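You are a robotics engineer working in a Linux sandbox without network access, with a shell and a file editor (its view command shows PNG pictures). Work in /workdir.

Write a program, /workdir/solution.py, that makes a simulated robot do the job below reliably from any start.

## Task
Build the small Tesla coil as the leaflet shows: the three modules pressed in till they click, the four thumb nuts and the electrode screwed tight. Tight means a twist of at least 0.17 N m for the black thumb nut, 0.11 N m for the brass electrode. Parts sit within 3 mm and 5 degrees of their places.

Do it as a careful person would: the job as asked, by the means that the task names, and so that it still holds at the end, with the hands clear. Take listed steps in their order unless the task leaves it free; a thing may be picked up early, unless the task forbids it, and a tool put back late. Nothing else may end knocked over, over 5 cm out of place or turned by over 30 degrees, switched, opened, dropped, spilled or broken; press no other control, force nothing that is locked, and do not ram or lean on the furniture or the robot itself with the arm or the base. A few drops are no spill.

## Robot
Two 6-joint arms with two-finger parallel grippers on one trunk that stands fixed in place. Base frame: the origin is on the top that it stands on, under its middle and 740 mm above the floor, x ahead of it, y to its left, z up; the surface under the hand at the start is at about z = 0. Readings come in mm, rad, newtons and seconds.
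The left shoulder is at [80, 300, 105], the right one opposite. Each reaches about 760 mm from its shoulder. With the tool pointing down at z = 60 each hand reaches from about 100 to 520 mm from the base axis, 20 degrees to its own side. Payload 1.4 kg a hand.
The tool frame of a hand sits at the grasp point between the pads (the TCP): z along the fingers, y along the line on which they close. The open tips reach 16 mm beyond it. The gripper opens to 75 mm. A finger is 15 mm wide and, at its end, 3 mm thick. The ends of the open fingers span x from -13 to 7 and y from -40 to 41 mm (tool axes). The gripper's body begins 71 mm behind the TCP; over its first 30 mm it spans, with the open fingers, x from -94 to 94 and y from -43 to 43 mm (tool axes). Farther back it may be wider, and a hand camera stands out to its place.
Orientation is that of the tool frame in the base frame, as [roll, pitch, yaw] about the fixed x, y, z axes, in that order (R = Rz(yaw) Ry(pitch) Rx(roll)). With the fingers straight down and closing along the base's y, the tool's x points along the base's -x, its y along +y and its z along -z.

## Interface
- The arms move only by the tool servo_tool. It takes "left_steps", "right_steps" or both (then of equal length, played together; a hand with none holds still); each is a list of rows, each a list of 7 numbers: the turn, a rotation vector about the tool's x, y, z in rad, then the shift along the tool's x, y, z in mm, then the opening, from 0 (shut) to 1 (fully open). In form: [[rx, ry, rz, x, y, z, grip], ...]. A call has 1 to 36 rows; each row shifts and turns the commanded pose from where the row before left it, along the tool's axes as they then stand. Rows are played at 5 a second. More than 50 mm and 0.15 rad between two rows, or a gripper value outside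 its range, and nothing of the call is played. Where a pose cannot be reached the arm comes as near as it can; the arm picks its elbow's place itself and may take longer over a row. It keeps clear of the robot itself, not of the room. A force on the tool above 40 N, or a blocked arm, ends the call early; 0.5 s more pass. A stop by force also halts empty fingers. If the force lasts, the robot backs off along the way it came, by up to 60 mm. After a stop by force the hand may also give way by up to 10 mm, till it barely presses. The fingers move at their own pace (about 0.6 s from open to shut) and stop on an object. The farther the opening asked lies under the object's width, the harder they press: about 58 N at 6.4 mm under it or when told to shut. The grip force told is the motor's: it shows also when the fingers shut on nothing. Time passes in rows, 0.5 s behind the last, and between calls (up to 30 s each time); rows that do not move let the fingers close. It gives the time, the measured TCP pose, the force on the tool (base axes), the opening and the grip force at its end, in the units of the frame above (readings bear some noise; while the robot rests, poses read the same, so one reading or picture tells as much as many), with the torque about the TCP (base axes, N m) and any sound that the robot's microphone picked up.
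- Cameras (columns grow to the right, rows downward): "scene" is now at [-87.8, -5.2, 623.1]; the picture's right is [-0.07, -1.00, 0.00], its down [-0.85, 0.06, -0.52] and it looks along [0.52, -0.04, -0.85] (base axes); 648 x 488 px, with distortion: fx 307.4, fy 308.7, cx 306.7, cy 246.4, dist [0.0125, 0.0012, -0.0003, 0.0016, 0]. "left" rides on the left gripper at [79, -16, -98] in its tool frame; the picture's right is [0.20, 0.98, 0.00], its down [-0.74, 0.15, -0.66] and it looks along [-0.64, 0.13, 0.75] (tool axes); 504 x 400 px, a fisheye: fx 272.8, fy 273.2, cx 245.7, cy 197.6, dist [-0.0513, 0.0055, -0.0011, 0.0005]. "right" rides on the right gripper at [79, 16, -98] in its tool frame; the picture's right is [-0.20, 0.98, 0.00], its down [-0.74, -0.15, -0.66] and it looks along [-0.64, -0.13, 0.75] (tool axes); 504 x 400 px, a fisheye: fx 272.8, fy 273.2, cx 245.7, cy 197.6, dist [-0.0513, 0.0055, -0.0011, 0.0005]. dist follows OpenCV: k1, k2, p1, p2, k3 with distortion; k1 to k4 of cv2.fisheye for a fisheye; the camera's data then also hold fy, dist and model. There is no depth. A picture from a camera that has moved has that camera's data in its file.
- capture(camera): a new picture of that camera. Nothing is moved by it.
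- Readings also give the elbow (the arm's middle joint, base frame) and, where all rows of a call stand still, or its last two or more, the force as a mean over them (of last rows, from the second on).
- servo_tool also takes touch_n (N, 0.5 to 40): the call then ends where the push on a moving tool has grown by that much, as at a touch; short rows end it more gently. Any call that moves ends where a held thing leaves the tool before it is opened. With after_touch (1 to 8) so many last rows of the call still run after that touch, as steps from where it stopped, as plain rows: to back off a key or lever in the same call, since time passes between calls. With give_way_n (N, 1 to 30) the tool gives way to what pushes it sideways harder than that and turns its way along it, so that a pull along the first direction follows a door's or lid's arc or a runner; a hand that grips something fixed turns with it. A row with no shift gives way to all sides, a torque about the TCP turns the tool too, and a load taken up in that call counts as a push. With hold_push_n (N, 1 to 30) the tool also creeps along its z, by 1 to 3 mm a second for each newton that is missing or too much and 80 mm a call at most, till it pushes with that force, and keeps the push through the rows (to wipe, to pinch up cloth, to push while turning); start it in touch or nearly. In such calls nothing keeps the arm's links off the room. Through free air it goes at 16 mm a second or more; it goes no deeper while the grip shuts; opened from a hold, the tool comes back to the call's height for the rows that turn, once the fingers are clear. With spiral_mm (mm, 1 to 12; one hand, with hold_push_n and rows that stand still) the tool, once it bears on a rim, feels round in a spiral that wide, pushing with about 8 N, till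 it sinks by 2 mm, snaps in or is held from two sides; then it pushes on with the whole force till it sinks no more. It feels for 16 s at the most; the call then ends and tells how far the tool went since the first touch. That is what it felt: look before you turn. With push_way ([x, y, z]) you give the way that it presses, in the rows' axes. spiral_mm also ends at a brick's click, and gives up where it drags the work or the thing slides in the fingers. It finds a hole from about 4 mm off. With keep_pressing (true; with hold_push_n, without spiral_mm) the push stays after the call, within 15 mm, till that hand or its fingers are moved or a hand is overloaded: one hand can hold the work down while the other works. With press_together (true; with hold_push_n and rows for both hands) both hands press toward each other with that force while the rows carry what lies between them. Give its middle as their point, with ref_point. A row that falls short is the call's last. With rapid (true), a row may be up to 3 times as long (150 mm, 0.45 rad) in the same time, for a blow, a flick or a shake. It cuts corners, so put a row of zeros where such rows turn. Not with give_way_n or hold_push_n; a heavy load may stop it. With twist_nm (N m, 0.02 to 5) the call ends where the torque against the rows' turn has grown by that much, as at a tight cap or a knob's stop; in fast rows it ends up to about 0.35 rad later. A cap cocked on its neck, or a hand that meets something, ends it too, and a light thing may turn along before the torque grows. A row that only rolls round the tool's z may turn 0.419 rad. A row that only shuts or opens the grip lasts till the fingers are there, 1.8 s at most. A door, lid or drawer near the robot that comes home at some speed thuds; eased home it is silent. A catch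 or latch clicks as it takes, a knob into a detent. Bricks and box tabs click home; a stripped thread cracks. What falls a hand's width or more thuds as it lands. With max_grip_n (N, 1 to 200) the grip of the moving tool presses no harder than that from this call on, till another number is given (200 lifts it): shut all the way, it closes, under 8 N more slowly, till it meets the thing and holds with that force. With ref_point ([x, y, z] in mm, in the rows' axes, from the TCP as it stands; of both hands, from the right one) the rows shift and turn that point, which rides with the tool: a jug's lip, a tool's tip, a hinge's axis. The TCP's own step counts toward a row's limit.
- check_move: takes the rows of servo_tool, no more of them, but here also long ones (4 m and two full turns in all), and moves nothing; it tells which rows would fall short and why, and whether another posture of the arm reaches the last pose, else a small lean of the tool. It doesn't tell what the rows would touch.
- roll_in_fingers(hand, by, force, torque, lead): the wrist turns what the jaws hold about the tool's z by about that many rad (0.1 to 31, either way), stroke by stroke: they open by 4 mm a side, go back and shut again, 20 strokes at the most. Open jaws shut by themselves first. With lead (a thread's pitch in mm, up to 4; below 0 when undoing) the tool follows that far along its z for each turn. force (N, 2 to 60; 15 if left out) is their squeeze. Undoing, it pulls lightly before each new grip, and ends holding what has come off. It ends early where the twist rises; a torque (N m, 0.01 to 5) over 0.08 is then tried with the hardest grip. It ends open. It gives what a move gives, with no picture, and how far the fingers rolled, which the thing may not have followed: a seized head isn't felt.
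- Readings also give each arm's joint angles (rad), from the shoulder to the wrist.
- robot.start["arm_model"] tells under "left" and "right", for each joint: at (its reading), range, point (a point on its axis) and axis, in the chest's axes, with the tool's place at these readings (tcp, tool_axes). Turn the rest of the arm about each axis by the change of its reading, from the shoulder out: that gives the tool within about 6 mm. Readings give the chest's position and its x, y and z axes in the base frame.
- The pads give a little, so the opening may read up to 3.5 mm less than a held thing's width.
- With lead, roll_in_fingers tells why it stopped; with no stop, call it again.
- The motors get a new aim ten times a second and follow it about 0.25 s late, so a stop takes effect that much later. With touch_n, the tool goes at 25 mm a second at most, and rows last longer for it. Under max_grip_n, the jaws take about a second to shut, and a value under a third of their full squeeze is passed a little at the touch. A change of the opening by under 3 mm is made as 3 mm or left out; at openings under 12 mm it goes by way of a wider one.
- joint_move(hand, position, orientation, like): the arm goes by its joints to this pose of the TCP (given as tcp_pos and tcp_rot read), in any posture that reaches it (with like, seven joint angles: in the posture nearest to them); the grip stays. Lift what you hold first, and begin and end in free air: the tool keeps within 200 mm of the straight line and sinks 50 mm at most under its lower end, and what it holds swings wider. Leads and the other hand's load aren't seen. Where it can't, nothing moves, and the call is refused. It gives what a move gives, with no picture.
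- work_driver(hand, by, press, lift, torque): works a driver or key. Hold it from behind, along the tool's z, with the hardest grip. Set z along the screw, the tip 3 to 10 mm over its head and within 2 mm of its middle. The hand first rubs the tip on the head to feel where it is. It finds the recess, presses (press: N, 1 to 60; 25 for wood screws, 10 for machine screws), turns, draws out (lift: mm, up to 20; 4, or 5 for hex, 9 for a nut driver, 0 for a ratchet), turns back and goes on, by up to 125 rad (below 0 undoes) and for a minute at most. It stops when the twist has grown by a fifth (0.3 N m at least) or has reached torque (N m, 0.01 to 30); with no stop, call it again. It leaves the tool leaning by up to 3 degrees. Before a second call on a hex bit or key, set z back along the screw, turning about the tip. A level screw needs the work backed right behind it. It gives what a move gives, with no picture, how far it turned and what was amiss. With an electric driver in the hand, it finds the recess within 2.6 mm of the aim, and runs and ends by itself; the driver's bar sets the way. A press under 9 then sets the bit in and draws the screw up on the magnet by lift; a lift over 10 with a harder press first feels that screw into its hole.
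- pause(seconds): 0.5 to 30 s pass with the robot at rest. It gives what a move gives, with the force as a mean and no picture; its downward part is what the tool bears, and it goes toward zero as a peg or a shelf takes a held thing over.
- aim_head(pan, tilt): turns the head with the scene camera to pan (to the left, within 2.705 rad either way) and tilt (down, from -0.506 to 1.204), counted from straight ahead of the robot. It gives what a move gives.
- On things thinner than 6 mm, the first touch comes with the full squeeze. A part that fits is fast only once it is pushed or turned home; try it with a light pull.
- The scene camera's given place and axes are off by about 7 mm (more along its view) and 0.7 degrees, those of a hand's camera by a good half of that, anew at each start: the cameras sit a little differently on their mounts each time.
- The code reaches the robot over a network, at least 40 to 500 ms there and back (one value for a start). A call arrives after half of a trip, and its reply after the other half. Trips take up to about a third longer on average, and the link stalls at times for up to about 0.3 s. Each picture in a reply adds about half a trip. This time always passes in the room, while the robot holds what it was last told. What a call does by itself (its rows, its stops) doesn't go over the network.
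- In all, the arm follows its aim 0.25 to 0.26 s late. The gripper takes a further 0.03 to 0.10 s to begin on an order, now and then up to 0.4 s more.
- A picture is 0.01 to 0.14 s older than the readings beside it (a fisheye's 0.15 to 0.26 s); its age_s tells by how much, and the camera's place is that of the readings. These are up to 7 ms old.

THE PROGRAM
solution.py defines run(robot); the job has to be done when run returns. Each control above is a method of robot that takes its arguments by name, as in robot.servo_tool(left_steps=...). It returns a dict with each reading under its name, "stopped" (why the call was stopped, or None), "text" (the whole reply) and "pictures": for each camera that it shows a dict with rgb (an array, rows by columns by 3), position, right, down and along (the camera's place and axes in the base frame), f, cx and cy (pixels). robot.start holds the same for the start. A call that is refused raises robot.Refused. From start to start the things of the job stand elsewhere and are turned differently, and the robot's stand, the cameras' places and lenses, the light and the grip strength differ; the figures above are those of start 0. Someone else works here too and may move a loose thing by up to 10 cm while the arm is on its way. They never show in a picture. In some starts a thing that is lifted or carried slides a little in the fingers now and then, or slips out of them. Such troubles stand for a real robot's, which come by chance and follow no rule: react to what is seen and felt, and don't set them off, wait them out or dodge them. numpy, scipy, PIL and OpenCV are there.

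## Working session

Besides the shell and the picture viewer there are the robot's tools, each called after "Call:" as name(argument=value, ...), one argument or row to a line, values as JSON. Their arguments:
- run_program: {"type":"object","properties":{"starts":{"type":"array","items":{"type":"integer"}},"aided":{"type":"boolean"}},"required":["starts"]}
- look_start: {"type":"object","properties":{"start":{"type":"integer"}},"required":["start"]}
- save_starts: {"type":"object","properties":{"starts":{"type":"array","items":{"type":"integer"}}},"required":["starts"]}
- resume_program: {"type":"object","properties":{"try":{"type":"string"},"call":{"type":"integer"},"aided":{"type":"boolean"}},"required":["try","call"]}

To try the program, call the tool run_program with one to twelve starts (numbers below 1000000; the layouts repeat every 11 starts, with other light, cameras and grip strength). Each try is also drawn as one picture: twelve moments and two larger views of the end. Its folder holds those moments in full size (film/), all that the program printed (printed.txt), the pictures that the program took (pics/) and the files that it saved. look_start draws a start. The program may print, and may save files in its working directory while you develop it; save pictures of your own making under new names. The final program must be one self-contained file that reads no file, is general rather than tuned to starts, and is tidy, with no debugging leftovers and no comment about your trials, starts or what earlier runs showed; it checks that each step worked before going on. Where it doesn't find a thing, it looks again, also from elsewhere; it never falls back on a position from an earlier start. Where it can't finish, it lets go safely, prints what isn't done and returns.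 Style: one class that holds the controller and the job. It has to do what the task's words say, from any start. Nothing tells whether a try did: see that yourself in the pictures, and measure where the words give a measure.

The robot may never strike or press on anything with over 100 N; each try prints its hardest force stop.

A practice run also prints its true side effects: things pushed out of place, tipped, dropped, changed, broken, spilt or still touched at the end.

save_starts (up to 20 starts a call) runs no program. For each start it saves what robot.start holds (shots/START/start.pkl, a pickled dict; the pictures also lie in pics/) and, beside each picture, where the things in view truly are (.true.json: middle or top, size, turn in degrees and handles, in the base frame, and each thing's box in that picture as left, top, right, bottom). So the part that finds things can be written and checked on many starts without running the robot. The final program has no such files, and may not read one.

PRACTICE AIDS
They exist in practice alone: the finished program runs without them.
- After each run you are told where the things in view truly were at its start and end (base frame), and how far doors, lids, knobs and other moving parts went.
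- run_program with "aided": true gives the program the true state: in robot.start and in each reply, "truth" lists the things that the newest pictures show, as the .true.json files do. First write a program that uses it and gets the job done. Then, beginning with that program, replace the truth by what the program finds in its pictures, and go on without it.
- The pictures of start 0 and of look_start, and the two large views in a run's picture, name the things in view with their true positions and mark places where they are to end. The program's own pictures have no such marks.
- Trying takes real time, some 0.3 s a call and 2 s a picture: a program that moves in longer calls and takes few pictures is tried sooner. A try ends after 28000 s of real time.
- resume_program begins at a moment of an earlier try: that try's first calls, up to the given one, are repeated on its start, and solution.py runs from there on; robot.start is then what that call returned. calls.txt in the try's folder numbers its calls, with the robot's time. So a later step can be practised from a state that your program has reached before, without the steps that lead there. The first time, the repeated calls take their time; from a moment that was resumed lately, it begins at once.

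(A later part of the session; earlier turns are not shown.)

```bash
cd /workdir; sed -n 325,445p dev/src/a_vis.py
```

```text
    keep = in_picture(view, project(view, carry(inverse(camera) @ pose, points)))
    points, tangents = points[keep], tangents[keep]
    sight = carry(pose, points) - eye
    distance = np.linalg.norm(sight, axis=1)
    rays = unit(sight)
    across = np.cross(tangents @ pose[:3, :3].T, rays)
    keep = (cast(scene, eye, rays)[0] > distance - 0.4) & (np.linalg.norm(across, axis=1) > 0.25)
    points, distance, rays, across = points[keep], distance[keep], rays[keep], unit(across[keep])
    sides = [cast(scene, eye, unit(rays + across * reach / view.focal[0])) for reach in (0.9, -0.9, 3.0, -3.0)]
    step = contrast(sides[0][1] - sides[1][1], (sides[0][1] + sides[1][1]) / 2)
    keep = np.linalg.norm(step, axis=1) > 22
    for far, colour, owner in sides:
        keep &= ((owner == index) | (far > distance - 6)) & np.isfinite(colour[:, 0])
    narrow = np.maximum(*[np.linalg.norm(sides[k][1] - sides[k + 2][1], axis=1) for k in (0, 1)]) > 22
    shading = np.linalg.norm(unit(sides[0][1]) - unit(sides[1][1]), axis=1) < 1e-6
    return SimpleNamespace(points=points[keep], across=across[keep] @ pose[:3, :3], step=step[keep],
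                           trust=np.where(shading, INNER, np.where(narrow, 0.4, 1.0))[keep])


def edge_pixels(view, edges, poses):
    """Pixels and picture normals of the edge points for one or many poses of the body in the camera's frame."""
    points = carry_many(poses, edges.points)
    pixels = project(view, points)
    across = edges.across @ np.swapaxes(poses[..., :3, :3], -1, -2)
    along = project(view, points + 0.01 * np.cross(across, unit(points))) - pixels
    return pixels, unit(along[..., ::-1] * (-1, 1))


def edge_match(view, edges, pixels, normals, blur):
    """From 0 to 1 for each edge point: how well the picture shows the expected colour step there."""
    by_x, by_y = (read_at(image, pixels) for image in slopes(view, blur))
    seen = ((by_x * normals[..., :1] + by_y * normals[..., 1:]) * unit(edges.step)).sum(-1)
    whole = np.sqrt((by_x * by_x + by_y * by_y).sum(-1))
    size = np.linalg.norm(edges.step, axis=1)
    match = np.maximum(seen / (whole + 2), 0) ** 3 * np.tanh(whole / (0.3 * size + 8))
    return match * in_picture(view, pixels, 1)


def find_edges(view, edges, pose, reach):
    """Seeks each edge along its normal; gives the pixels found, the normals and a weight for each."""
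    pixels, normals = edge_pixels(view, edges, pose)
    offsets = np.arange(-reach - 1, reach + 1.01, 0.5)
    probes = pixels[:, None] + offsets[:, None] * normals[:, None]
    by_x, by_y = (read_at(image, probes) for image in slopes(view, 0.6))
    normal, colour = normals[:, None], unit(edges.step)[:, None]
    seen = np.maximum(((by_x * normal[..., :1] + by_y * normal[..., 1:]) * colour).sum(-1), 0)
    whole = np.sqrt((by_x * by_x + by_y * by_y).sum(-1))
    left, middle, right = seen[:, :-2], seen[:, 1:-1], seen[:, 2:]
    size = np.linalg.norm(edges.step, axis=1)[:, None]
    quality = (middle / (whole[:, 1:-1] + 2)) ** 2 * np.tanh(middle / (0.3 * size + 8))
    quality *= (middle >= left) & (middle > right)
    best = (quality * np.exp(-0.5 * (offsets[1:-1] / (0.7 * reach)) ** 2)).argmax(1)
    row = np.arange(len(best))
    left, middle, right = left[row, best], middle[row, best], right[row, best]
    offset = offsets[1:-1][best] + 0.25 * (right - left) / np.maximum(2 * middle - left - right, 1e-3)
    weight = quality[row, best] ** 2 * edges.trust
    return pixels + (offset * (weight > 0))[:, None] * normals, normals, weight


def nudged_many(pose, steps):
    """The pose nudged by each of many steps."""
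    poses = np.tile(pose, (len(steps), 1, 1))
    poses[:, :3, :3] = Rotation.from_rotvec(steps[:, 3:]).as_matrix() @ pose[:3, :3]
    poses[:, :3, 3] += steps[:, :3]
    return poses


def fit_body(view, camera, scene, index, spread):
    """Fits scene[index] to the picture, given the covariance of its pose as seen from the camera.

    Gives the step to the best pose, how well that matches (0 to 1), and the picture's evidence on the step as an
    information matrix and vector; or None if too little of the body is in sight.
    """
    body, origin = scene[index]
    to_camera, scene = inverse(camera), list(scene)
    values, axes = np.linalg.eigh(spread)
    root = axes * np.sqrt(np.maximum(values, 0))
    random, best = np.random.default_rng(0), np.zeros(6)

    def edges_at(draw, sparse=1.0):
        scene[index] = (body, nudge(origin, root @ draw))
        return visible_edges(view, camera, scene, index, sparse)

    edges = edges_at(best, 1.6)
    if len(edges.points) < 8:
        return None
    probes = edge_pixels(view, edges, to_camera @ nudged_many(origin, np.vstack([best, 0.1 * root.T])))
    swing = 10 * np.sqrt((((probes[0][1:] - probes[0][0]) * probes[1][0]).sum(-1) ** 2).sum(0).mean())
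    size = body.reach * view.focal[0] / np.linalg.norm(carry(origin, body.middle) - camera[:3, 3])
    scale, count = 1.4, 900 if swing > 4 else 300
    while swing * scale > 0.9:
        draws = np.vstack([best, best + scale * random.normal(size=(count, 6))])
        blur = float(np.clip(round(min(swing * scale / 3, size / 6)), 1, 4))
        match = edge_match(view, edges, *edge_pixels(view, edges, to_camera @ nudged_many(origin, draws @ root.T)), blur)
        best = draws[(match @ edges.trust / edges.trust.sum() - 0.002 * (draws ** 2).sum(1)).argmax()]
        scale, count, edges = scale / 2.5, 250, edges_at(best, 1.6)
        if len(edges.points) < 8:
            return None
    for reach in (2.5, 2.0, 1.5) if body.pitch else (2.5, 1.5):
        if reach == 2.0:
            shifts = np.outer((0, -1, 1), np.r_[body.pitch * scene[index][1][:3, 0], 0, 0, 0])
            draws = best + shifts @ np.linalg.pinv(root).T
            match = edge_match(view, edges, *edge_pixels(view, edges, to_camera @ nudged_many(origin, draws @ root.T)), 0.6)
            best = draws[(match @ edges.trust / edges.trust.sum() - 0.002 * (draws ** 2).sum(1)).argmax()]
        edges = edges_at(best)
        if len(edges.points) < 8:
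            return None
        found, normals, weight = find_edges(view, edges, to_camera @ scene[index][1], reach)
        for _ in range(3):
            step = root @ best
            steps = step + np.vstack([np.zeros(6), 1e-4 * np.eye(6)])
            misses = ((edge_pixels(view, edges, to_camera @ nudged_many(origin, steps))[0] - found) * normals).sum(-1)
            # The seventh unknown is the glow by which bright faces seem to spread over dark ones.
            slope = np.c_[((misses[1:] - misses[0]) / 1e-4).T, np.sign(edges.step.sum(1))]
            weighted = slope.T * weight / (1 + (misses[0] / (0.4 * reach)) ** 2) ** 2 / 0.8 ** 2
            matrix, vector = weighted @ slope, weighted @ (slope[:, :6] @ step - misses[0])
            glow = matrix[:6, 6] / (matrix[6, 6] + 1 / 0.2 ** 2)
            matrix, vector = matrix[:6, :6] - np.outer(glow, matrix[6, :6]), vector[:6] - glow * vector[6]
            best = np.linalg.solve(root.T @ matrix @ root + np.eye(6), root.T @ vector)
    match = edge_match(view, edges, *edge_pixels(view, edges, to_camera @ nudge(origin, root @ best)), 0.6)
    return SimpleNamespace(step=root @ best, match=match @ edges.trust / edges.trust.sum(), count=edges.trust.sum(),
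```

```bash
cd /workdir; cat dev/src/c_filter.py dev/src/d_motion.py
```

```text
# An arm's errors: a shift and a turn at each joint, the joints' sag under gravity, and a passing wobble of the tool.
JOINT_ERRORS = np.array([(1.5, 1.5, 1.0, 0.012, 0.015, 0.02)] + [(0.6, 0.6, 0.8, 0.003, 0.003, 0.003)] * 5)
JOINT_ERRORS[np.arange(1, 6), 3 + np.array(JOINT_AXES[1:])] = 0.015, 0.015, 0.03, 0.05, 0.06
SAG = np.array([0.001, 0.002, 0.002, 0.008, 0.008, 0.001])
WOBBLE = np.array([0.5, 0.5, 0.5, 0.002, 0.002, 0.002])
LINK_WEIGHTS = (14.0, 10.0, 7.0, 9.0)
WORK_AREA = np.array([(-40, -700), (660, 700)])


class Setback(Exception):
    """A step did not go as planned and may be tried again."""


class CoilBuilder:
    """The controller and the job."""

    def __init__(self, robot):
        self.robot = robot
        self.readings = dict(robot.start)
        chest = np.array(robot.start["chest position"])
        self.arms = {hand: read_arm(robot.start["arm_model"][hand], chest) for hand in HANDS}
        self.covariance = np.zeros((0, 0))
        self.things, self.filled, self.barred = {}, {}, []
        for hand, side in zip(HANDS, (1, -1)):
            arm = self.arms[hand]
            arm.errors = np.zeros(48)
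            arm.slot = self.new_slot(np.r_[JOINT_ERRORS.ravel(), SAG, WOBBLE])
            arm.opening, arm.held, arm.bulk = FULL_OPENING, None, wrist_and_camera(side)
            arm.fingers = fingers(self.readings[hand + "_width"])
            mount = inverse(self.reading(hand)) @ make_view(robot.start["pictures"][hand]).pose
            self.add(hand + " camera", None, hand, mount, (3.5, 3.5, 3.5, 0.005, 0.005, 0.005))
            self.add(hand + " fingers", None, hand, np.eye(4), np.zeros(6))
        self.add("scene camera", None, None, make_view(robot.start["pictures"]["scene"]).pose, (5, 5, 5, 0.008, 0.008, 0.008))
        for name in NAMES:
            self.add(name, kind_of(name), None, np.eye(4), np.zeros(6))
            self.things[name].lost = True
        for k, peg in enumerate(PEGS):
            self.add(f"insulator {k + 1}", "insulator", "rack", flat(*peg, 10), (0.4, 0.4, 0.1, 0.004, 0.004, 0))

    # ------------------------------------------------------------ what is where

    def new_slot(self, sigmas):
        size = len(self.covariance)
        self.covariance = np.pad(self.covariance, (0, len(sigmas)))
        self.covariance[size:, size:] = np.diag(np.square(sigmas))
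        return slice(size, size + len(sigmas))

    def add(self, name, kind_name, parent, local, sigmas):
        """Enters a thing, or enters it afresh, with its pose in the frame of its parent (None: the room)."""
        slot = self.things[name].slot if name in self.things else self.new_slot(sigmas)
        self.covariance[slot, :], self.covariance[:, slot] = 0, 0
        self.covariance[slot, slot] = np.diag(np.square(sigmas))
        self.things[name] = SimpleNamespace(kind=kind_name, parent=parent, local=local, slot=slot, lost=False)

    def loosen(self, name, sigmas):
        """Allows for a thing having moved a little."""
        slot = self.things[name].slot
        self.covariance[slot, slot] += np.diag(np.square(sigmas))

    def hand_over(self, name, parent):
        """Lets a thing ride with another parent from now on, and keeps what is known of its pose."""
        thing = self.things[name]
        pose, above = self.pose(name), self.pose(parent)
        change = np.kron(np.eye(2), above[:3, :3].T) @ self.relative_slope(name, parent)
        transfer = np.eye(len(self.covariance))
        transfer[thing.slot] = change
        self.covariance = transfer @ self.covariance @ transfer.T
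        thing.parent, thing.local = parent, inverse(above) @ pose

    def reading(self, hand):
        turn = Rotation.from_euler("xyz", self.readings[hand + "_tcp_rot"]).as_rotvec()
        return frame(self.readings[hand + "_tcp_pos"], turn)

    def arm_error(self, hand, reading):
        """The transform from a tool pose as read to the true one, and its slope by the arm's errors."""
        arm = self.arms[hand]
        links = arm_links(arm, arm_angles(arm, reading))
        places = [link[:3, 3] for link in links]
        masses = ((places[1] + places[2]) / 2, (places[2] + places[3]) / 2, places[3], carry(reading, (-44, 0, -110)))
        error, slope = np.eye(4), np.zeros((6, 48))
        for j, link in enumerate(links[:6] + [reading]):
            turn = link[:3, :3]
            lever = np.block([[turn, cross_matrix(link[:3, 3]) @ turn], [np.zeros((3, 3)), turn]])
            own = slice(6 * j, 6 * j + 6) if j < 6 else slice(42, 48)
            step, slope[:, own] = arm.errors[own].copy(), lever
            if j < 6:
                moment = sum(weight * (mass - places[j]) for weight, mass, last in zip(LINK_WEIGHTS, masses, (1, 2, 3, 5))
                             if last >= j) / 1000
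                torque = turn[:, JOINT_AXES[j]] @ (-moment[1], moment[0], 0)
                step[3 + JOINT_AXES[j]] += arm.errors[36 + j] * torque
                slope[:, 36 + j] = lever[:, 3 + JOINT_AXES[j]] * torque
            error = error @ link @ frame(step[:3], step[3:]) @ inverse(link)
        return error, slope

    def reading_for(self, hand, pose):
        """What the arm reads when its tool truly has this pose."""
        reading = pose
        for _ in range(3):
            reading = inverse(self.arm_error(hand, reading)[0]) @ pose
        return reading

    def pose(self, name):
        if name is None:
            return np.eye(4)
        if name in HANDS:
            arm = self.arms[name]
            key = (*self.readings[name + "_tcp_pos"], *self.readings[name + "_tcp_rot"], *arm.errors)
            if getattr(arm, "key", None) != key:
                arm.key, (error, arm.slope) = key, self.arm_error(name, self.reading(name))
                arm.pose = error @ self.reading(name)
            return arm.pose
        return self.pose(self.things[name].parent) @ self.things[name].local

    def slope(self, name):
        """How a thing moves (as a twist about the room's origin) with each unknown of the filter."""
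        if name is None or name in HANDS:
            slope = np.zeros((6, len(self.covariance)))
            if name:
                self.pose(name)
                slope[:, self.arms[name].slot] = self.arms[name].slope
            return slope
        thing = self.things[name]
        slope, turn = self.slope(thing.parent), self.pose(thing.parent)[:3, :3]
        slope[:, thing.slot] += np.block([[turn, cross_matrix(self.pose(name)[:3, 3]) @ turn], [np.zeros((3, 3)), turn]])
        return slope

    def relative_slope(self, name, other):
        """The same for the step (as nudge takes it) by which a thing moves against another."""
        slope = self.slope(name) - self.slope(other)
        slope[:3] -= cross_matrix(self.pose(name)[:3, 3]) @ slope[3:]
        return slope

    def learn(self, slope, matrix, vector, floor):
        """Takes in evidence on slope @ unknowns, given as an information matrix and vector, plus noise floor."""
        lever = self.covariance @ slope.T
        mixer = np.linalg.inv(np.eye(len(vector)) + matrix @ (slope @ lever + np.diag(np.square(floor))))
        change = lever @ mixer @ vector
        self.covariance -= lever @ mixer @ matrix @ lever.T
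        self.covariance = (self.covariance + self.covariance.T) / 2
        for arm in self.arms.values():
            arm.errors += change[arm.slot]
        for thing in self.things.values():
            thing.local = nudge(thing.local, change[thing.slot])

    def let_wobble(self, hand, travelled):
        """The passing part of an arm's error is the less known the farther the arm has gone."""
        arm, kept = self.arms[hand], np.exp(-travelled / 80)
        slot = slice(arm.slot.stop - 6, arm.slot.stop)
        arm.errors[42:] *= kept
        self.covariance[slot, :] *= kept
        self.covariance[:, slot] *= kept
        self.covariance[slot, slot] += np.diag((1 - kept * kept) * WOBBLE ** 2)

    # ------------------------------------------------------------ seeing

    def bottom(self, name):
        """The thing on the table or in a hand on which this one stands, or itself."""
        parent = self.things[name].parent
        return self.bottom(parent) if parent in NAMES else name

    def parts(self, kind_name=None):
        """The names of the things whose places are known."""
        return [name for name in NAMES if kind_name in (None, kind_of(name))
                and not self.things[name].lost and not self.things[self.bottom(name)].lost]

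    def pile(self, name):
        """The solids of a thing and of all that stands on it."""
        above = [other for other, thing in self.things.items() if thing.parent == name and not thing.lost]
        return [*self.body(name).solids] + [placed(solid, self.things[other].local) for other in above for solid in self.pile(other)]

    def body(self, name):
        thing = self.things[name]
        return KINDS[thing.kind].body if thing.kind else self.arms[thing.parent].fingers

    def arm_bodies(self, hand, angles=None):
        """An arm's column and links, without the hand, as (shape, pose)."""
        arm = self.arms[hand]
        links = arm_links(arm, arm_angles(arm, self.reading(hand)) if angles is None else angles)
        return [(COLUMN, frame(arm.foot * (1, 1, 0))), (UPPER_ARM, links[1]), (FOREARM, links[2]), (WRIST, links[3])]

    def scene(self, camera):
        """All that stands in a camera's view, as (shape, pose), and the names of its first entries."""
        names = [hand + " fingers" for hand in HANDS] + self.parts()
        scene = [(self.body(name), self.pose(name)) for name in names] + [(MAST, np.eye(4))]
        for hand in HANDS:
            if hand != camera:
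                scene += self.arm_bodies(hand) + [(self.arms[hand].bulk, self.pose(hand))]
        return scene, names

    def capture(self, camera):
        return make_view(self.robot.capture(camera=camera)["pictures"][camera])

    def sight(self, view, camera, name):
        """Fits one thing to a picture and learns from it. True: seen; False: not there; None: out of sight."""
        scene, names = self.scene(camera)
        eye, slope = self.pose(camera + " camera"), self.relative_slope(name, camera + " camera")
        body, pose = scene[names.index(name)]
        pixel = np.linalg.norm(carry(pose, body.middle) - eye[:3, 3]) / view.focal[0]
        floor = pixel * np.r_[0.2, 0.2, 0.2, np.full(3, 0.15 / body.reach)]
        fit = fit_body(view, eye, scene, names.index(name), slope @ self.covariance @ slope.T + np.diag(floor ** 2))
        self.last_fit = fit
        if fit is None or fit.count < 14:
            return None
        if fit.match < 0.25 or fit.strain > 6:
            return False
        self.learn(slope, fit.matrix, fit.vector, floor)
        return True

    def likely_places(self, view, camera, clutter, spec):
        """Where a patch of a kind's size has its colour and stands apart, best first."""
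        cell = 4.0
        xs, ys = (np.arange(low, high, cell) for low, high in WORK_AREA.T)
        grid = np.stack([*np.meshgrid(xs, ys, indexing="ij"), np.full((len(xs), len(ys)), spec.height)], -1)
        seen = read_at(clutter, project(view, carry(inverse(self.pose(camera + " camera")), grid)))
        likeness = seen[..., 3] * np.exp(-((seen[..., :3] - tint(np.array(spec.colour))) ** 2).sum(-1) / (2 * 0.25 ** 2))
        inner, outer, around = (cv2.GaussianBlur(image, (0, 0), k * spec.radius / cell)
                                for image, k in ((likeness, 0.55), (likeness, 1.3), (seen[..., 3], 2.0)))
        score, places = (inner - 0.8 * outer) * (1 - around) ** 2, []
        while len(places) < 5 and score.max() > (places[0][0] / 4 if places else 0.01):
            i, j = np.unravel_index(score.argmax(), score.shape)
            places.append((score[i, j], xs[i], ys[j]))
            score[np.hypot(grid[..., 0] - xs[i], grid[..., 1] - ys[j]) < 1.2 * spec.radius] = 0
        return [place[1:] for place in places]

    def candidates(self, view, camera, clutter, kind_name):
        """Poses in which a picture may show a kind of thing standing on the table, as (score, kind, pose)."""
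        spec, eye = KINDS[kind_name], self.pose(camera + " camera")
        body = shape(*self.pile(kind_name)) if kind_name in ("rack", "base") else spec.body
        scene, names = self.scene(camera)
        sigmas = np.array([2 + spec.radius / 4, 2 + spec.radius / 4, 0, 0, 0, 0.13 if spec.turn else 0])
        facing = yaw_of(self.pose("base")) if "base" in names else -np.pi / 2
        yaws = facing + (np.arange(-spec.turn / 2 + 0.17, spec.turn / 2, 0.35) if spec.turn else np.zeros(1))
        found = []
        for x, y in self.likely_places(view, camera, clutter, spec):
            rough = sorted((cover(view, eye, clutter, body, flat(x, y, 0, yaw), sigmas) for yaw in yaws), key=lambda hit: -hit[0])
            for score, pose in rough[:4]:
                if score > 0.2:
                    score, pose = cover(view, eye, clutter, body, pose, sigmas / 2)
                    fit = fit_body(view, eye, scene + [(body, pose)], len(scene), np.diag(np.minimum(sigmas, 8) ** 2 / 4))
                    if fit and fit.count > 8:
                        found.append((score * (0.3 + fit.match), kind_name, nudge(pose, fit.step)))
        return found

    def search(self, view, camera, names):
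        """Looks all over a picture for things that stand on the table and enters those that it finds."""
        clutter = clutter_of(view, self.pose(camera + " camera"), self.scene(camera)[0])
        found = [hit for kind_name in dict.fromkeys(map(kind_of, names)) for hit in self.candidates(view, camera, clutter, kind_name)]
        self.scores = {}
        for score, kind_name, pose in sorted(found, key=lambda hit: -hit[0]):
            spec, (scene, known) = KINDS[kind_name], self.scene(camera)
            name = next((name for name in names if kind_of(name) == kind_name and name not in known), None)
            if name and score > 0.22 and all(distance_between(spec.body, pose, *other) > (-3 if k < len(known) else 8)
                                             for k, other in enumerate(scene)):
                self.add(name, kind_name, None, pose, (10, 10, 0.1, 0.001, 0.001, 0.1 if spec.turn else 0))
                self.scores[name] = score
                self.sight(view, camera, name)

    def search_leaflet(self, view):
        """Finds the leaflet by its foot and lower sides, where paper borders on the table's green."""
        along, up = np.linspace(-195, 195, 14), np.linspace(10, 110, 7)
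        inner, outer = (np.vstack([np.c_[along, np.full((14, 2), foot)]] + [np.c_[0 * up + x, 0.36 * up - 96, up] for x in (-side, side)])
                        for foot, side in (((-93, 8), 202), ((-106, 0), 218)))
        green = greenness(cv2.blur(view.rgb, (3, 3))).astype(np.float32)
        best, to_camera = flat(580, 0, 0, -np.pi / 2), inverse(self.pose("scene camera"))
        for scale, count in ((1, 9000), (0.25, 2000), (0.06, 1000)):
            poses = nudged_many(best, np.random.default_rng(0).normal(size=(count, 6)) * scale * (70, 140, 0, 0, 0, 0.25))
            inside, outside = (read_at(green, project(view, carry_many(to_camera @ poses, points)))[..., 0] for points in (inner, outer))
            score = (outside * (1 - inside)).mean(1)
            best = poses[score.argmax()]
        if score.max() > 0.5:
            self.add("leaflet", "leaflet", None, best, (6, 6, 0.1, 0.001, 0.001, 0.03))

    def look(self, camera, *names):
        """Takes a picture and learns from all that is in it. Tells for each name what sight tells."""
        view = self.capture(camera)
        eye = self.pose(camera + " camera")[:3, 3]
        marks = [name for name in self.parts() if name not in names and name != "leaflet" and self.things[name].parent not in HANDS and name != "bridge"]
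        marks.sort(key=lambda name: np.linalg.norm(self.pose(name)[:3, 3] - eye) / np.sqrt(self.body(name).reach))
        if camera in HANDS and not self.arms[camera].held:
            self.sight(view, camera, camera + " fingers")
        seen = {name: self.sight(view, camera, name) for name in names}
        for name in marks[:6]:
            seen[name] = self.sight(view, camera, name)
        self.view = view
        return seen

    # ------------------------------------------------------------ moving

    def command(self, control, **arguments):
        """Calls the robot and keeps its readings."""
        before = {hand: self.reading(hand) for hand in HANDS}
        reply = getattr(self.robot, control)(**arguments)
        self.readings.update(reply)
        for hand in HANDS:
            self.let_wobble(hand, span(gap(self.reading(hand), before[hand])))
            self.arms[hand].fingers = fingers(round(self.readings[hand + "_width"], 1))
            name = self.arms[hand].held
            if name and self.readings[hand + "_width"] < min(KINDS[kind_of(name)].widths) / 2:
                self.arms[hand].held = None
                self.hand_over(name, None)
                self.things[name].lost = True
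                raise Setback(f"the {name} slipped out of the fingers")
        return reply

    def rows(self, hand, readings, pace):
        """Servo rows that lead through the given readings by at most pace mm each."""
        rows, last = [], self.reading(hand)
        for reading in readings:
            origin, step = last, gap(reading, last)
            count = int(max(np.linalg.norm(step[:3]) / pace, np.linalg.norm(step[3:]) * 330 / pace)) + 1
            for k in range(1, count + 1):
                pose = nudge(origin, step * k / count)
                local, last = inverse(last) @ pose, pose
                rows.append([*map(float, turn_of(local)), *map(float, local[:3, 3]), self.arms[hand].opening / FULL_OPENING])
        return rows

    def follow(self, hand, readings, pace=40.0, **options):
        """Moves a hand through the given readings; ends early where the robot stops."""
        rows = self.rows(hand, readings, pace)
        for first in range(0, len(rows), 36):
            reply = self.command("servo_tool", **{hand + "_steps": rows[first:first + 36]}, **options)
            if reply["stopped"]:
                break
        return reply

    def glide(self, hand, pose, pace=20.0, **options):
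        """Moves the tool straight to a true pose."""
        return self.follow(hand, [self.reading_for(hand, pose)], pace, **options)

    def settle(self, hand, pose, tolerance, **options):
        """Glides to a true pose and corrects what friction leaves of the way."""
        for _ in range(3):
            if span(gap(pose, self.pose(hand)) * (1, 1, 0.4, 0.3, 0.3, 0.3)) < tolerance:
                return
            reply = self.glide(hand, pose, 15.0, **options)
            if reply["stopped"]:
                raise Setback(f"the {hand} hand met something")
            if any("out of reach" in key for key in reply) and span(gap(pose, self.pose(hand))) > 4:
                self.barred.append((hand, self.angles(hand, pose)))
                raise Setback(f"the {hand} hand cannot reach there")

    def set_opening(self, hand, opening, **options):
        self.arms[hand].opening = float(np.clip(opening, 0, FULL_OPENING))
        return self.command("servo_tool", **{hand + "_steps": [[0.0] * 6 + [self.arms[hand].opening / FULL_OPENING]]}, **options)

    def angles(self, hand, pose=None):
        """The joint angles as read now, or for a true tool pose."""
        return arm_angles(self.arms[hand], self.reading(hand) if pose is None else self.reading_for(hand, pose))

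    def obstacles(self, hand, leave_out=()):
        """All that a hand must keep clear of, as (shape, pose, extra distance)."""
        other = HANDS[hand == "left"]
        robot = self.arm_bodies(other) + [(self.arms[other].bulk, self.pose(other))]
        things = [(self.body(name), self.pose(name), 0) for name in self.parts() + [other + " fingers"]
                  if name not in leave_out and name != self.arms[hand].held]
        return things + [(MAST, np.eye(4), 5)] + [(*body, 20) for body in robot]

    def clearance(self, hand, angles, obstacles, opening, load=None):
        """The least distances of an arm at these angles from anything and from itself; a load is (shape, pose in the tool)."""
        reading = arm_links(self.arms[hand], angles)[-1]
        tool = self.arm_error(hand, reading)[0] @ reading
        column, upper, *links = self.arm_bodies(hand, angles)
        front = [(fingers(round(opening)), tool), (self.arms[hand].bulk, tool)] + ([(load[0], tool @ load[1])] if load else [])
        least = from_itself = min(distance_between(*body, *own, 60) for body in front for own in (column, upper))
        middles = np.array([carry(pose, body.middle) for body, pose, _ in obstacles])
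        reaches = np.array([body.reach + extra for body, _, extra in obstacles])
        for body, pose in front + links + [upper]:
            for k in np.flatnonzero(np.linalg.norm(middles - carry(pose, body.middle), axis=1) - reaches - body.reach < least):
                other, other_pose, extra = obstacles[k]
                least = min(least, distance_between(body, pose, other, other_pose, max(least, 0) + extra) - extra)
        return least, from_itself

    def travel(self, hand, pose):
        """Takes the tool to a true pose through free air, by way of other postures where need be."""
        arm, obstacles = self.arms[hand], self.obstacles(hand) + [(TABLE_TOP, np.eye(4), 0)]
        load = (self.body(arm.held), self.things[arm.held].local) if arm.held else None
        opening = self.readings[hand + "_width"] if arm.held else max(self.readings[hand + "_width"], arm.opening)
        ends = [self.angles(hand), self.angles(hand, pose)]
        tight = [(arm_links(arm, end)[-1], self.clearance(hand, end, obstacles, opening, load)[0]) for end in ends]

        @cache
        def leg(first, second):
            """The readings along a straight way of the joints, or None if it comes too near to anything."""
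            first, second = np.array(first), np.array(second)
            count = int(np.abs((second - first) * JOINT_LEVERS).sum() / 30) + 2
            postures = first + np.linspace(0, 1, count)[1:, None] * (second - first)
            readings = [arm_links(arm, angles)[-1] for angles in postures]
            for k in np.random.default_rng(0).permutation(count - 1):
                margin = min(24, *[room - 2 + span(gap(readings[k], end)) / 6 for end, room in tight])
                if self.clearance(hand, postures[k], obstacles, opening, load)[0] < margin:
                    return None
            return readings

        for way in self.ways(hand, *ends):
            legs = list(takewhile(bool, (leg(tuple(first), tuple(second)) for first, second in zip(way, way[1:]))))
            if len(legs) == len(way) - 1:
                reply = self.follow(hand, thinned(legs), 35.0 if arm.held else 45.0)
                if reply["stopped"] or span(gap(pose, self.pose(hand))) > 25:
                    raise Setback(f"the {hand} hand did not get through")
                return
        raise Setback(f"the {hand} hand has no free way")

    def ways(self, hand, start, end):
        """Lists of joint angles from start to end, the shortest first."""
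        arm, random = self.arms[hand], np.random.default_rng(0)
        yield [start, end]

        def lifted(angles, count):
            tool = arm_links(arm, angles)[-1]
            across = np.cross(unit((tool[:3, 3] - arm.foot) * (1, 1, 0)), (0, 0, 1))
            for rise, lean in random.uniform((10, 0), (190, 0.7), (count, 2)):
                step = np.r_[random.normal(size=2) * rise / 3, rise, lean * across * random.uniform()]
                via = arm_angles(arm, nudge(tool, step))
                if joint_room(arm, via) > 0.04:
                    yield via

        ways = [[start, via, end] for share in (0, 0.25, 0.5, 0.75, 1) for via in lifted(start + share * (end - start), 30)]
        ways += [[start, *vias, end] for vias in product(islice(lifted(start, 200), 14), islice(lifted(end, 200), 14))]
        yield from sorted(ways, key=lambda way: np.linalg.norm(np.diff(way, axis=0) * JOINT_LEVERS, axis=1).sum())

    def rest_pose(self, hand, place=RESTS[0]):
        x, y, z, yaw, lean = place
        side = 1 if hand == "left" else -1
        return flat(x, side * y, z) @ tool_turn(side * yaw, lean)

    def park(self, hand):
        if span(gap(self.rest_pose(hand), self.pose(hand))) > 40:
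            self.travel(hand, self.rest_pose(hand))
```

```bash
cd /workdir; cat dev/src/e_job.py dev/src/f_screw.py
```

```text
    # ------------------------------------------------------------ finding the kit

    def raise_hands(self):
        """Lifts both hands from where they start to where they hide little."""
        rows = {}
        for hand in HANDS:
            start = self.reading(hand)
            up = flat(*start[:3, 3] + (0, 0, 70)) @ tool_turn(0, 0.35)
            way = [raised(start, 15), up, self.rest_pose(hand, (280, 300, 300, 0, 0.8)), self.rest_pose(hand)]
            rows[hand + "_steps"] = self.rows(hand, way, 35.0)
        longest = max(map(len, rows.values()))
        self.command("servo_tool", **{key: steps + [[0.0] * 6 + [1.0]] * (longest - len(steps)) for key, steps in rows.items()})

    def missing(self):
        return [name for name in NAMES if self.things[name].lost]

    def search_missing(self, view, camera):
        """Seeks in a picture all that has no known place."""
        if "leaflet" in self.missing():
            self.search_leaflet(view)
        for kinds in (("base", "deck", "rack"), ("toroid", "secondary", "primary"), (*SOCKETS, "insulator", "electrode", "collar", "nut")):
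            names = [name for name in self.missing() if kind_of(name) in kinds]
            if names:
                self.search(view, camera, names)

    def survey(self):
        """Finds all things with the head's camera, moving the hands out of its way where some stay hidden."""
        for hand in HANDS:
            self.park(hand)
        for place in RESTS + RESTS[:1]:
            for hand in HANDS:
                if span(gap(self.rest_pose(hand, place), self.pose(hand))) > 60:
                    self.follow(hand, [self.rest_pose(hand, place)], 35.0)
            self.search_missing(self.capture("scene"), "scene")
            if not self.missing():
                break

    def confirm(self, hand, name, *others):
        """Looks at a thing; one that is not where it was is given up as lost, with all that it stood on."""
        if self.look(hand, name, *others)[name] is False:
            self.things[self.bottom(name)].lost = True
            raise Setback(f"the {name} is not where it was")

    def doubt(self, name, distance):
        """Allows for a thing having been pushed over the table."""
        name = self.bottom(name)
        turn = distance / (30 + self.body(name).reach) if KINDS[kind_of(name)].turn else 0
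        self.loosen(name, (distance, distance, 0, 0, 0, turn))

    # ------------------------------------------------------------ choosing hands and grips

    def holds(self, hand, grip, poses, rise):
        """Those of a thing's poses at which a hand's joints allow this grip, as (cost, pose), cheapest first."""
        arm, found = self.arms[hand], []
        for pose in poses:
            tool = pose @ grip.tool
            if tool[2, 2] < -0.4 and joint_room(arm, arm_angles(arm, tool)) > -0.1:
                low, high = (self.angles(hand, raised(tool, height)) for height in (0, rise))
                room = min(joint_room(arm, low), joint_room(arm, high))
                if room > 0.03 and all(other != hand or np.abs(low - angles).max() > 0.15 for other, angles in self.barred):
                    found.append((0.03 / room + 0.15 * abs(low[5]) + 0.5 * abs(low[4]), pose))
        return sorted(found, key=lambda hold: hold[0])

    def best_hold(self, hand, name, grip, holds, rise):
        """The cheapest of the holds that leaves room for the hand on its way down."""
        obstacles, best = self.obstacles(hand, [name]), (np.inf, None)
        for cost, pose in holds:
            if cost >= best[0]:
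                break
            rooms = np.full(2, np.inf)
            for height in (0, rise / 2, rise):
                if rooms[0] > 1:
                    angles = self.angles(hand, raised(pose @ grip.tool, height))
                    rooms = np.minimum(rooms, self.clearance(hand, angles, obstacles, grip.width + 16))
            cost += 3 / rooms[0] + max(20 - rooms[1], 0) / 5 if rooms[0] > 1 else np.inf
            if cost < best[0]:
                best = (cost, pose)
        return best

    def plan(self, name, source, goal, entry):
        """The best hand and grip to take a thing from one pose to another, or None."""
        spec = KINDS[kind_of(name)]
        rises = (spec.body.high[2] - spec.tips + HOVER, entry + HOVER)
        options, best = [], None
        for hand, grip in product(HANDS, grips(kind_of(name))):
            takes = self.holds(hand, grip, alike(name, source), rises[0])
            puts = self.holds(hand, grip, alike(name, goal), rises[1]) if takes else []
            if puts:
                options.append((grip.cost + takes[0][0] + puts[0][0], hand, grip, takes, puts))
        for least, hand, grip, takes, puts in sorted(options, key=lambda option: option[0]):
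            if best and least >= best.cost:
                break
            put = self.best_hold(hand, name, grip, puts, rises[1])
            take = self.best_hold(hand, name, grip, takes, rises[0]) if put[0] < np.inf else put
            if grip.cost + take[0] + put[0] < (best.cost if best else np.inf):
                best = SimpleNamespace(cost=grip.cost + take[0] + put[0], name=name, hand=hand, grip=grip, take=take[1],
                                       put=put[1], rise=rises[0])
        return best

    def free_places(self, name, yaw):
        """Places on the table where there is room to set a thing down, as (room, pose)."""
        others = [(self.body(other), self.pose(other)) for other in self.parts() if other != name]
        others += [self.arm_bodies(hand)[0] for hand in HANDS]
        poses = [flat(x, y, 0, yaw) for x, y in product(range(140, 440, 30), range(-360, 361, 30))]
        rooms = [min(distance_between(self.body(name), pose, *other, 60) for other in others) for pose in poses]
        return [(room, pose) for room, pose in zip(rooms, poses) if room > 20]

    def stopover(self, name, seat):
        """A place on the table from which a thing can be taken to its seat, and the plan to get it there."""
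        goal, source = self.seat_pose(seat), self.pose(name)

        def awkward(place):
            room, pose = place
            reaches = [[np.linalg.norm(at[:2, 3] - self.arms[hand].foot[:2]) for at in (source, goal, pose)] for hand in HANDS]
            strain = sum(max(abs(min(reaches, key=lambda reach: reach[end])[2] - 270), 80) for end in (0, 1))
            return strain + 2000 / room + np.linalg.norm(pose[:3, 3] - source[:3, 3]) / 10

        best = (np.inf, None, None)
        for tried, (_, pose) in enumerate(sorted(self.free_places(name, yaw_of(goal)), key=awkward)[:30]):
            first = self.plan(name, source, pose, 0)
            second = first and self.plan(name, pose, goal, seat.entry)
            if second and first.cost + second.cost < best[0]:
                best = (first.cost + second.cost, Seat(seat.kind, None, pose, 0), first)
            if best[0] < 3 + tried / 2:
                break
        return best[1:]

    # ------------------------------------------------------------ taking and placing

    def take(self, plan):
        """Goes to a thing, looking on the way down, grips it and lifts it."""
        name, hand, grip, arm = plan.name, plan.hand, plan.grip, self.arms[plan.hand]

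        def aim(height):
            return raised(spun_like(name, self.pose(name), plan.take) @ grip.tool, height)

        self.park(HANDS[hand == "left"])
        arm.opening = min(grip.width + 22, FULL_OPENING)
        self.travel(hand, aim(plan.rise))
        for height, tolerance, doubt in ((plan.rise - HOVER + 8, 2.5, 3.0), (0, 1.8, 1.0), (0, 1.2, 0.5)):
            self.doubt(name, doubt)
            self.confirm(hand, name)
            self.settle(hand, aim(height), tolerance, touch_n=15)
        thing = self.things[name]
        thing.local = thing.local @ inverse(self.pose(name)) @ spun_like(name, self.pose(name), plan.take)
        self.set_opening(hand, 0, max_grip_n=200)
        if abs(self.readings[hand + "_width"] - grip.width + 1.5) > 4:
            self.things[self.bottom(name)].lost = True
            raise Setback(f"the fingers missed the {name}")
        arm.held = name
        self.hand_over(name, hand)
        self.centre_in_fingers(name, grip)
        self.glide(hand, raised(self.pose(hand), plan.rise))

    def centre_in_fingers(self, name, grip):
        """The pads have pushed a thing to their middle and turned it parallel to them."""
        thing = self.things[name]
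        step = gap(inverse(grip.tool), thing.local)
        thing.local = nudge(thing.local, step * (0, 0, 0, 1, 0, 1), np.zeros(3))
        thing.local[1, 3] = inverse(grip.tool)[1, 3]
        self.loosen(name, (0.4, 0.6, 0.4, 0.005, 0.01, 0.005))

    def seat_pose(self, seat):
        return self.pose(seat.parent) @ seat.local

    def offset(self, name, seat):
        """Where a thing's foot is from its seat, in the seat's axes."""
        return (inverse(self.seat_pose(seat)) @ self.pose(name))[:3, 3]

    def over_seat(self, name, seat, model, height):
        """The tool's pose that holds a thing so far over the mouth of its seat."""
        pose = spun_like(name, self.seat_pose(seat), model)
        return pose @ flat(0, 0, seat.entry + height) @ inverse(self.things[name].local)

    def line_up(self, hand, seat, model):
        """Brings the held thing by sight from over its seat to just short of it."""
        name = self.arms[hand].held
        for height, tolerance, doubt in ((8, 2.0, 1.0), (3, 1.0, 0.3), (3, 0.9, 0.2)):
            self.loosen(name, doubt * np.array((1, 0.3, 1, 0.003, 0.02, 0.003)))
            if seat.parent:
                self.doubt(seat.parent, doubt)
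                self.confirm(hand, seat.parent, name)
            else:
                self.look(hand, name)
            self.settle(hand, self.over_seat(name, seat, model, height), tolerance)

    def press(self, hand, force, rows=3, **options):
        """Pushes straight down with a force."""
        way = [float(v) for v in -self.pose(hand)[2, :3]]
        still = [[0.0] * 6 + [self.arms[hand].opening / FULL_OPENING]] * rows
        return self.command("servo_tool", **{hand + "_steps": still}, hold_push_n=force, push_way=way, **options)

    def ease(self, hand):
        """Takes the strain out of an arm that bears on something: a stop at a touch sets its aim to where it is."""
        self.glide(hand, raised(self.pose(hand), -3), 1.0, touch_n=0.5)

    def lower(self, hand, seat):
        """Lowers the held thing onto its seat, feeling round where it lands on the rim. Tells whether it got there."""
        name, clicks = self.arms[hand].held, seat.kind in SOCKETS

        def height():
            return self.offset(name, seat)[2] - seat.thread

        for _ in range(3):
            before = height()
            if before > 2.5:
                self.press(hand, 4, min(int(before / 3) + 5, 36))
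            if height() > before - 3:
                break
        heard = ""
        if seat.parent and height() > (4.0 if clicks else 2.5):
            reply = self.press(hand, 28 if clicks else 10, spiral_mm=3)
            heard = reply.get("heard") or ""
            if not reply["stopped"]:
                self.ease(hand)
        if clicks and "snap" not in heard and height() < 4.5:
            heard = self.press(hand, 30, 10).get("heard") or ""
            self.press(hand, 1, 5)
        return "snap" in heard if clicks else height() < 2.5

    def let_go(self, hand, seat, grip, rise):
        """Leaves the held thing on its seat and lifts the hand."""
        name, self.arms[hand].held = self.arms[hand].held, None
        if seat.parent:
            local = spun_like(name, seat.local, inverse(self.pose(seat.parent)) @ self.pose(name)) @ flat(0, 0, seat.thread)
            self.add(name, seat.kind, seat.parent, local, (0.3, 0.3, 1.5, 0.004, 0.004, 0.004))
        else:
            pose = self.pose(name)
            self.add(name, seat.kind, None, flat(*pose[:2, 3], 0, yaw_of(pose)), (2, 2, 0.1, 0.001, 0.001, 0.03))
        self.set_opening(hand, grip.width + 14)
        self.glide(hand, raised(self.pose(hand), rise))
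        self.look(hand, name)

    def carry_out(self, plan, seat):
        """Takes a thing to a seat or a place on the table."""
        hand = plan.hand
        self.take(plan)
        self.travel(hand, self.over_seat(plan.name, seat, plan.put, HOVER))
        for _ in range(4):
            self.line_up(hand, seat, plan.put)
            if self.lower(hand, seat):
                return self.let_go(hand, seat, plan.grip, plan.rise)
            self.glide(hand, self.over_seat(plan.name, seat, plan.put, 15))
        raise Setback(f"the {plan.name} does not go in")

    def fill(self, step):
        """Puts a thing on the seat of a step, by way of the table where no one hand can do it."""
        seat = SEATS[step]
        while step not in self.filled:
            loose = [name for name in self.parts(seat.kind) if name not in self.filled.values()]
            if not loose or seat.parent not in self.parts():
                raise Setback(f"the {seat.parent if loose else seat.kind} is not to be seen")
            loose.sort(key=lambda name: np.linalg.norm(self.offset(name, seat)))
            plan = next(filter(None, (self.plan(name, self.pose(name), self.seat_pose(seat), seat.entry) for name in loose)), None)
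            place, plan = (seat, plan) if plan else self.stopover(loose[0], seat)
            if not plan:
                raise Setback(f"no hand can take the {loose[0]} to its place")
            self.carry_out(plan, place)
            if place is seat:
                self.filled[step] = plan.name

    # ------------------------------------------------------------ screwing

    def plan_strokes(self, name, seat):
        """The hand, the grip and the longest run of spins through which it can turn a thing on its seat."""
        pose, spins, options = self.seat_pose(seat), np.arange(2 * np.pi, -2 * np.pi, -np.pi / 24), []

        def longest(free):
            runs = [[k for k, _ in run] for good, run in groupby(enumerate(free), lambda entry: entry[1]) if good]
            return max(runs, key=len, default=[])

        for hand, grip in product(HANDS, grips(seat.kind)):
            ends = [[self.angles(hand, pose @ flat(0, 0, height, spin) @ grip.tool) for height in (0, 10)] for spin in spins[:48]] * 2
            run = longest([min(joint_room(self.arms[hand], angles) for angles in pair) > 0.06 for pair in ends])
            options.append((len(run) / (1 + grip.cost), hand, grip, run, ends))
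        best = SimpleNamespace(worth=0)
        for most, hand, grip, run, ends in sorted(options, key=lambda option: -option[0]):
            if most > best.worth:
                obstacles = [(body, at, extra * 0.5) for body, at, extra in self.obstacles(hand, [name])]
                rooms = [self.clearance(hand, ends[k][0], obstacles, grip.width + 12) for k in run]
                run = [run[k] for k in longest([least > 0 and own > 15 for least, own in rooms])]
                if len(run) / (1 + grip.cost) > best.worth:
                    best = SimpleNamespace(worth=len(run) / (1 + grip.cost), hand=hand, grip=grip, spins=spins[run])
        if best.worth < 2:
            raise Setback(f"no hand can turn the {name}")
        return best

    def screw(self, step):
        """Turns the thing on a seat down its thread, stroke by stroke, till it holds against the seat's twist."""
        seat, name = SEATS[step], self.filled[step]
        plan = self.plan_strokes(name, seat)
        hand, grip, (first, last), thing = plan.hand, plan.grip, plan.spins[[0, -1]], self.things[name]

        def aim(spin, above=0.0):
            return self.seat_pose(seat) @ flat(0, 0, max(self.offset(name, seat)[2], 0) + above, spin) @ grip.tool

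        def spin_now():
            spin = yaw_of(inverse(self.seat_pose(seat)) @ self.pose(hand) @ inverse(grip.tool))
            return (first + last) / 2 + wrap(spin - (first + last) / 2)

        def sweep(spin, stride, **options):
            spins = np.linspace(spin_now(), spin, int(abs(spin - spin_now()) / stride) + 2)[1:]
            return self.follow(hand, [self.reading_for(hand, aim(s)) for s in spins], 140.0, rapid=True, **options)

        self.park(HANDS[hand == "left"])
        self.arms[hand].opening = grip.width + 14
        rise = self.body(name).high[2] - KINDS[seat.kind].tips + 10
        self.travel(hand, aim(first, rise))
        self.confirm(hand, name)
        self.settle(hand, aim(first), 1.5, touch_n=15)
        turned, snug = 0.0, False
        while turned < 2 * np.pi * (seat.thread + 3) / PITCH:
            self.loosen(name, (0.1, 0.1, 0.3, 0, 0, 0))
            self.look(hand, name)
            self.settle(hand, aim(spin_now()), 1.8)
            self.set_opening(hand, 0, max_grip_n=200 if snug else 25)
            start = spin_now()
            if snug:
                reply = sweep(max(start - 0.7, last), 0.03, twist_nm=seat.twist)
                self.twist = -reply[hand + "_moment"][2]
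            else:
                reply = sweep(last, 0.3, twist_nm=0.6 * seat.twist)
            turned += start - spin_now()
            thing.local[2, 3] = max(thing.local[2, 3] - (start - spin_now()) * PITCH / (2 * np.pi), seat.local[2, 3])
            self.set_opening(hand, grip.width + 14)
            stiff = "torque" in (reply["stopped"] or "")
            if snug and stiff and reply[hand + "_moment"][2] > 0.75 * seat.twist and self.offset(name, seat)[2] < 2:
                self.glide(hand, aim(spin_now(), rise))
                return
            snug = stiff
            if spin_now() - last < (0.75 if snug else 0.3 * (first - last)):
                sweep(first, 0.4)
        raise Setback(f"the {name} does not get tight")

    # ------------------------------------------------------------ the job

    def recover(self):
        """Frees the hands after a setback and looks for what is lost."""
        for hand, arm in self.arms.items():
            if arm.held:
                raise RuntimeError("holding")
            if self.pose(hand)[2, 3] < 300:
                if arm.opening == 0:
                    self.set_opening(hand, self.readings[hand + "_width"] + 14)
                self.glide(hand, raised(self.pose(hand), 25))
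        if self.missing():
            self.survey()

    def persist(self, action, step):
        """Does one step of the job, with some fresh attempts after setbacks. Tells whether it is done."""
        for attempt in range(5):
            try:
                if attempt:
                    self.recover()
                action(step)
                return True
            except Setback as setback:
                self.report(f"Setback: {setback}.")
        return False

    def report(self, text):
        print(text)

    def build(self):
        self.raise_hands()
        self.survey()
        for step, seat in enumerate(SEATS):
            if not self.persist(self.fill, step) or seat.twist and not self.persist(self.screw, step):
                break
        for hand in HANDS:
            self.park(hand)
```

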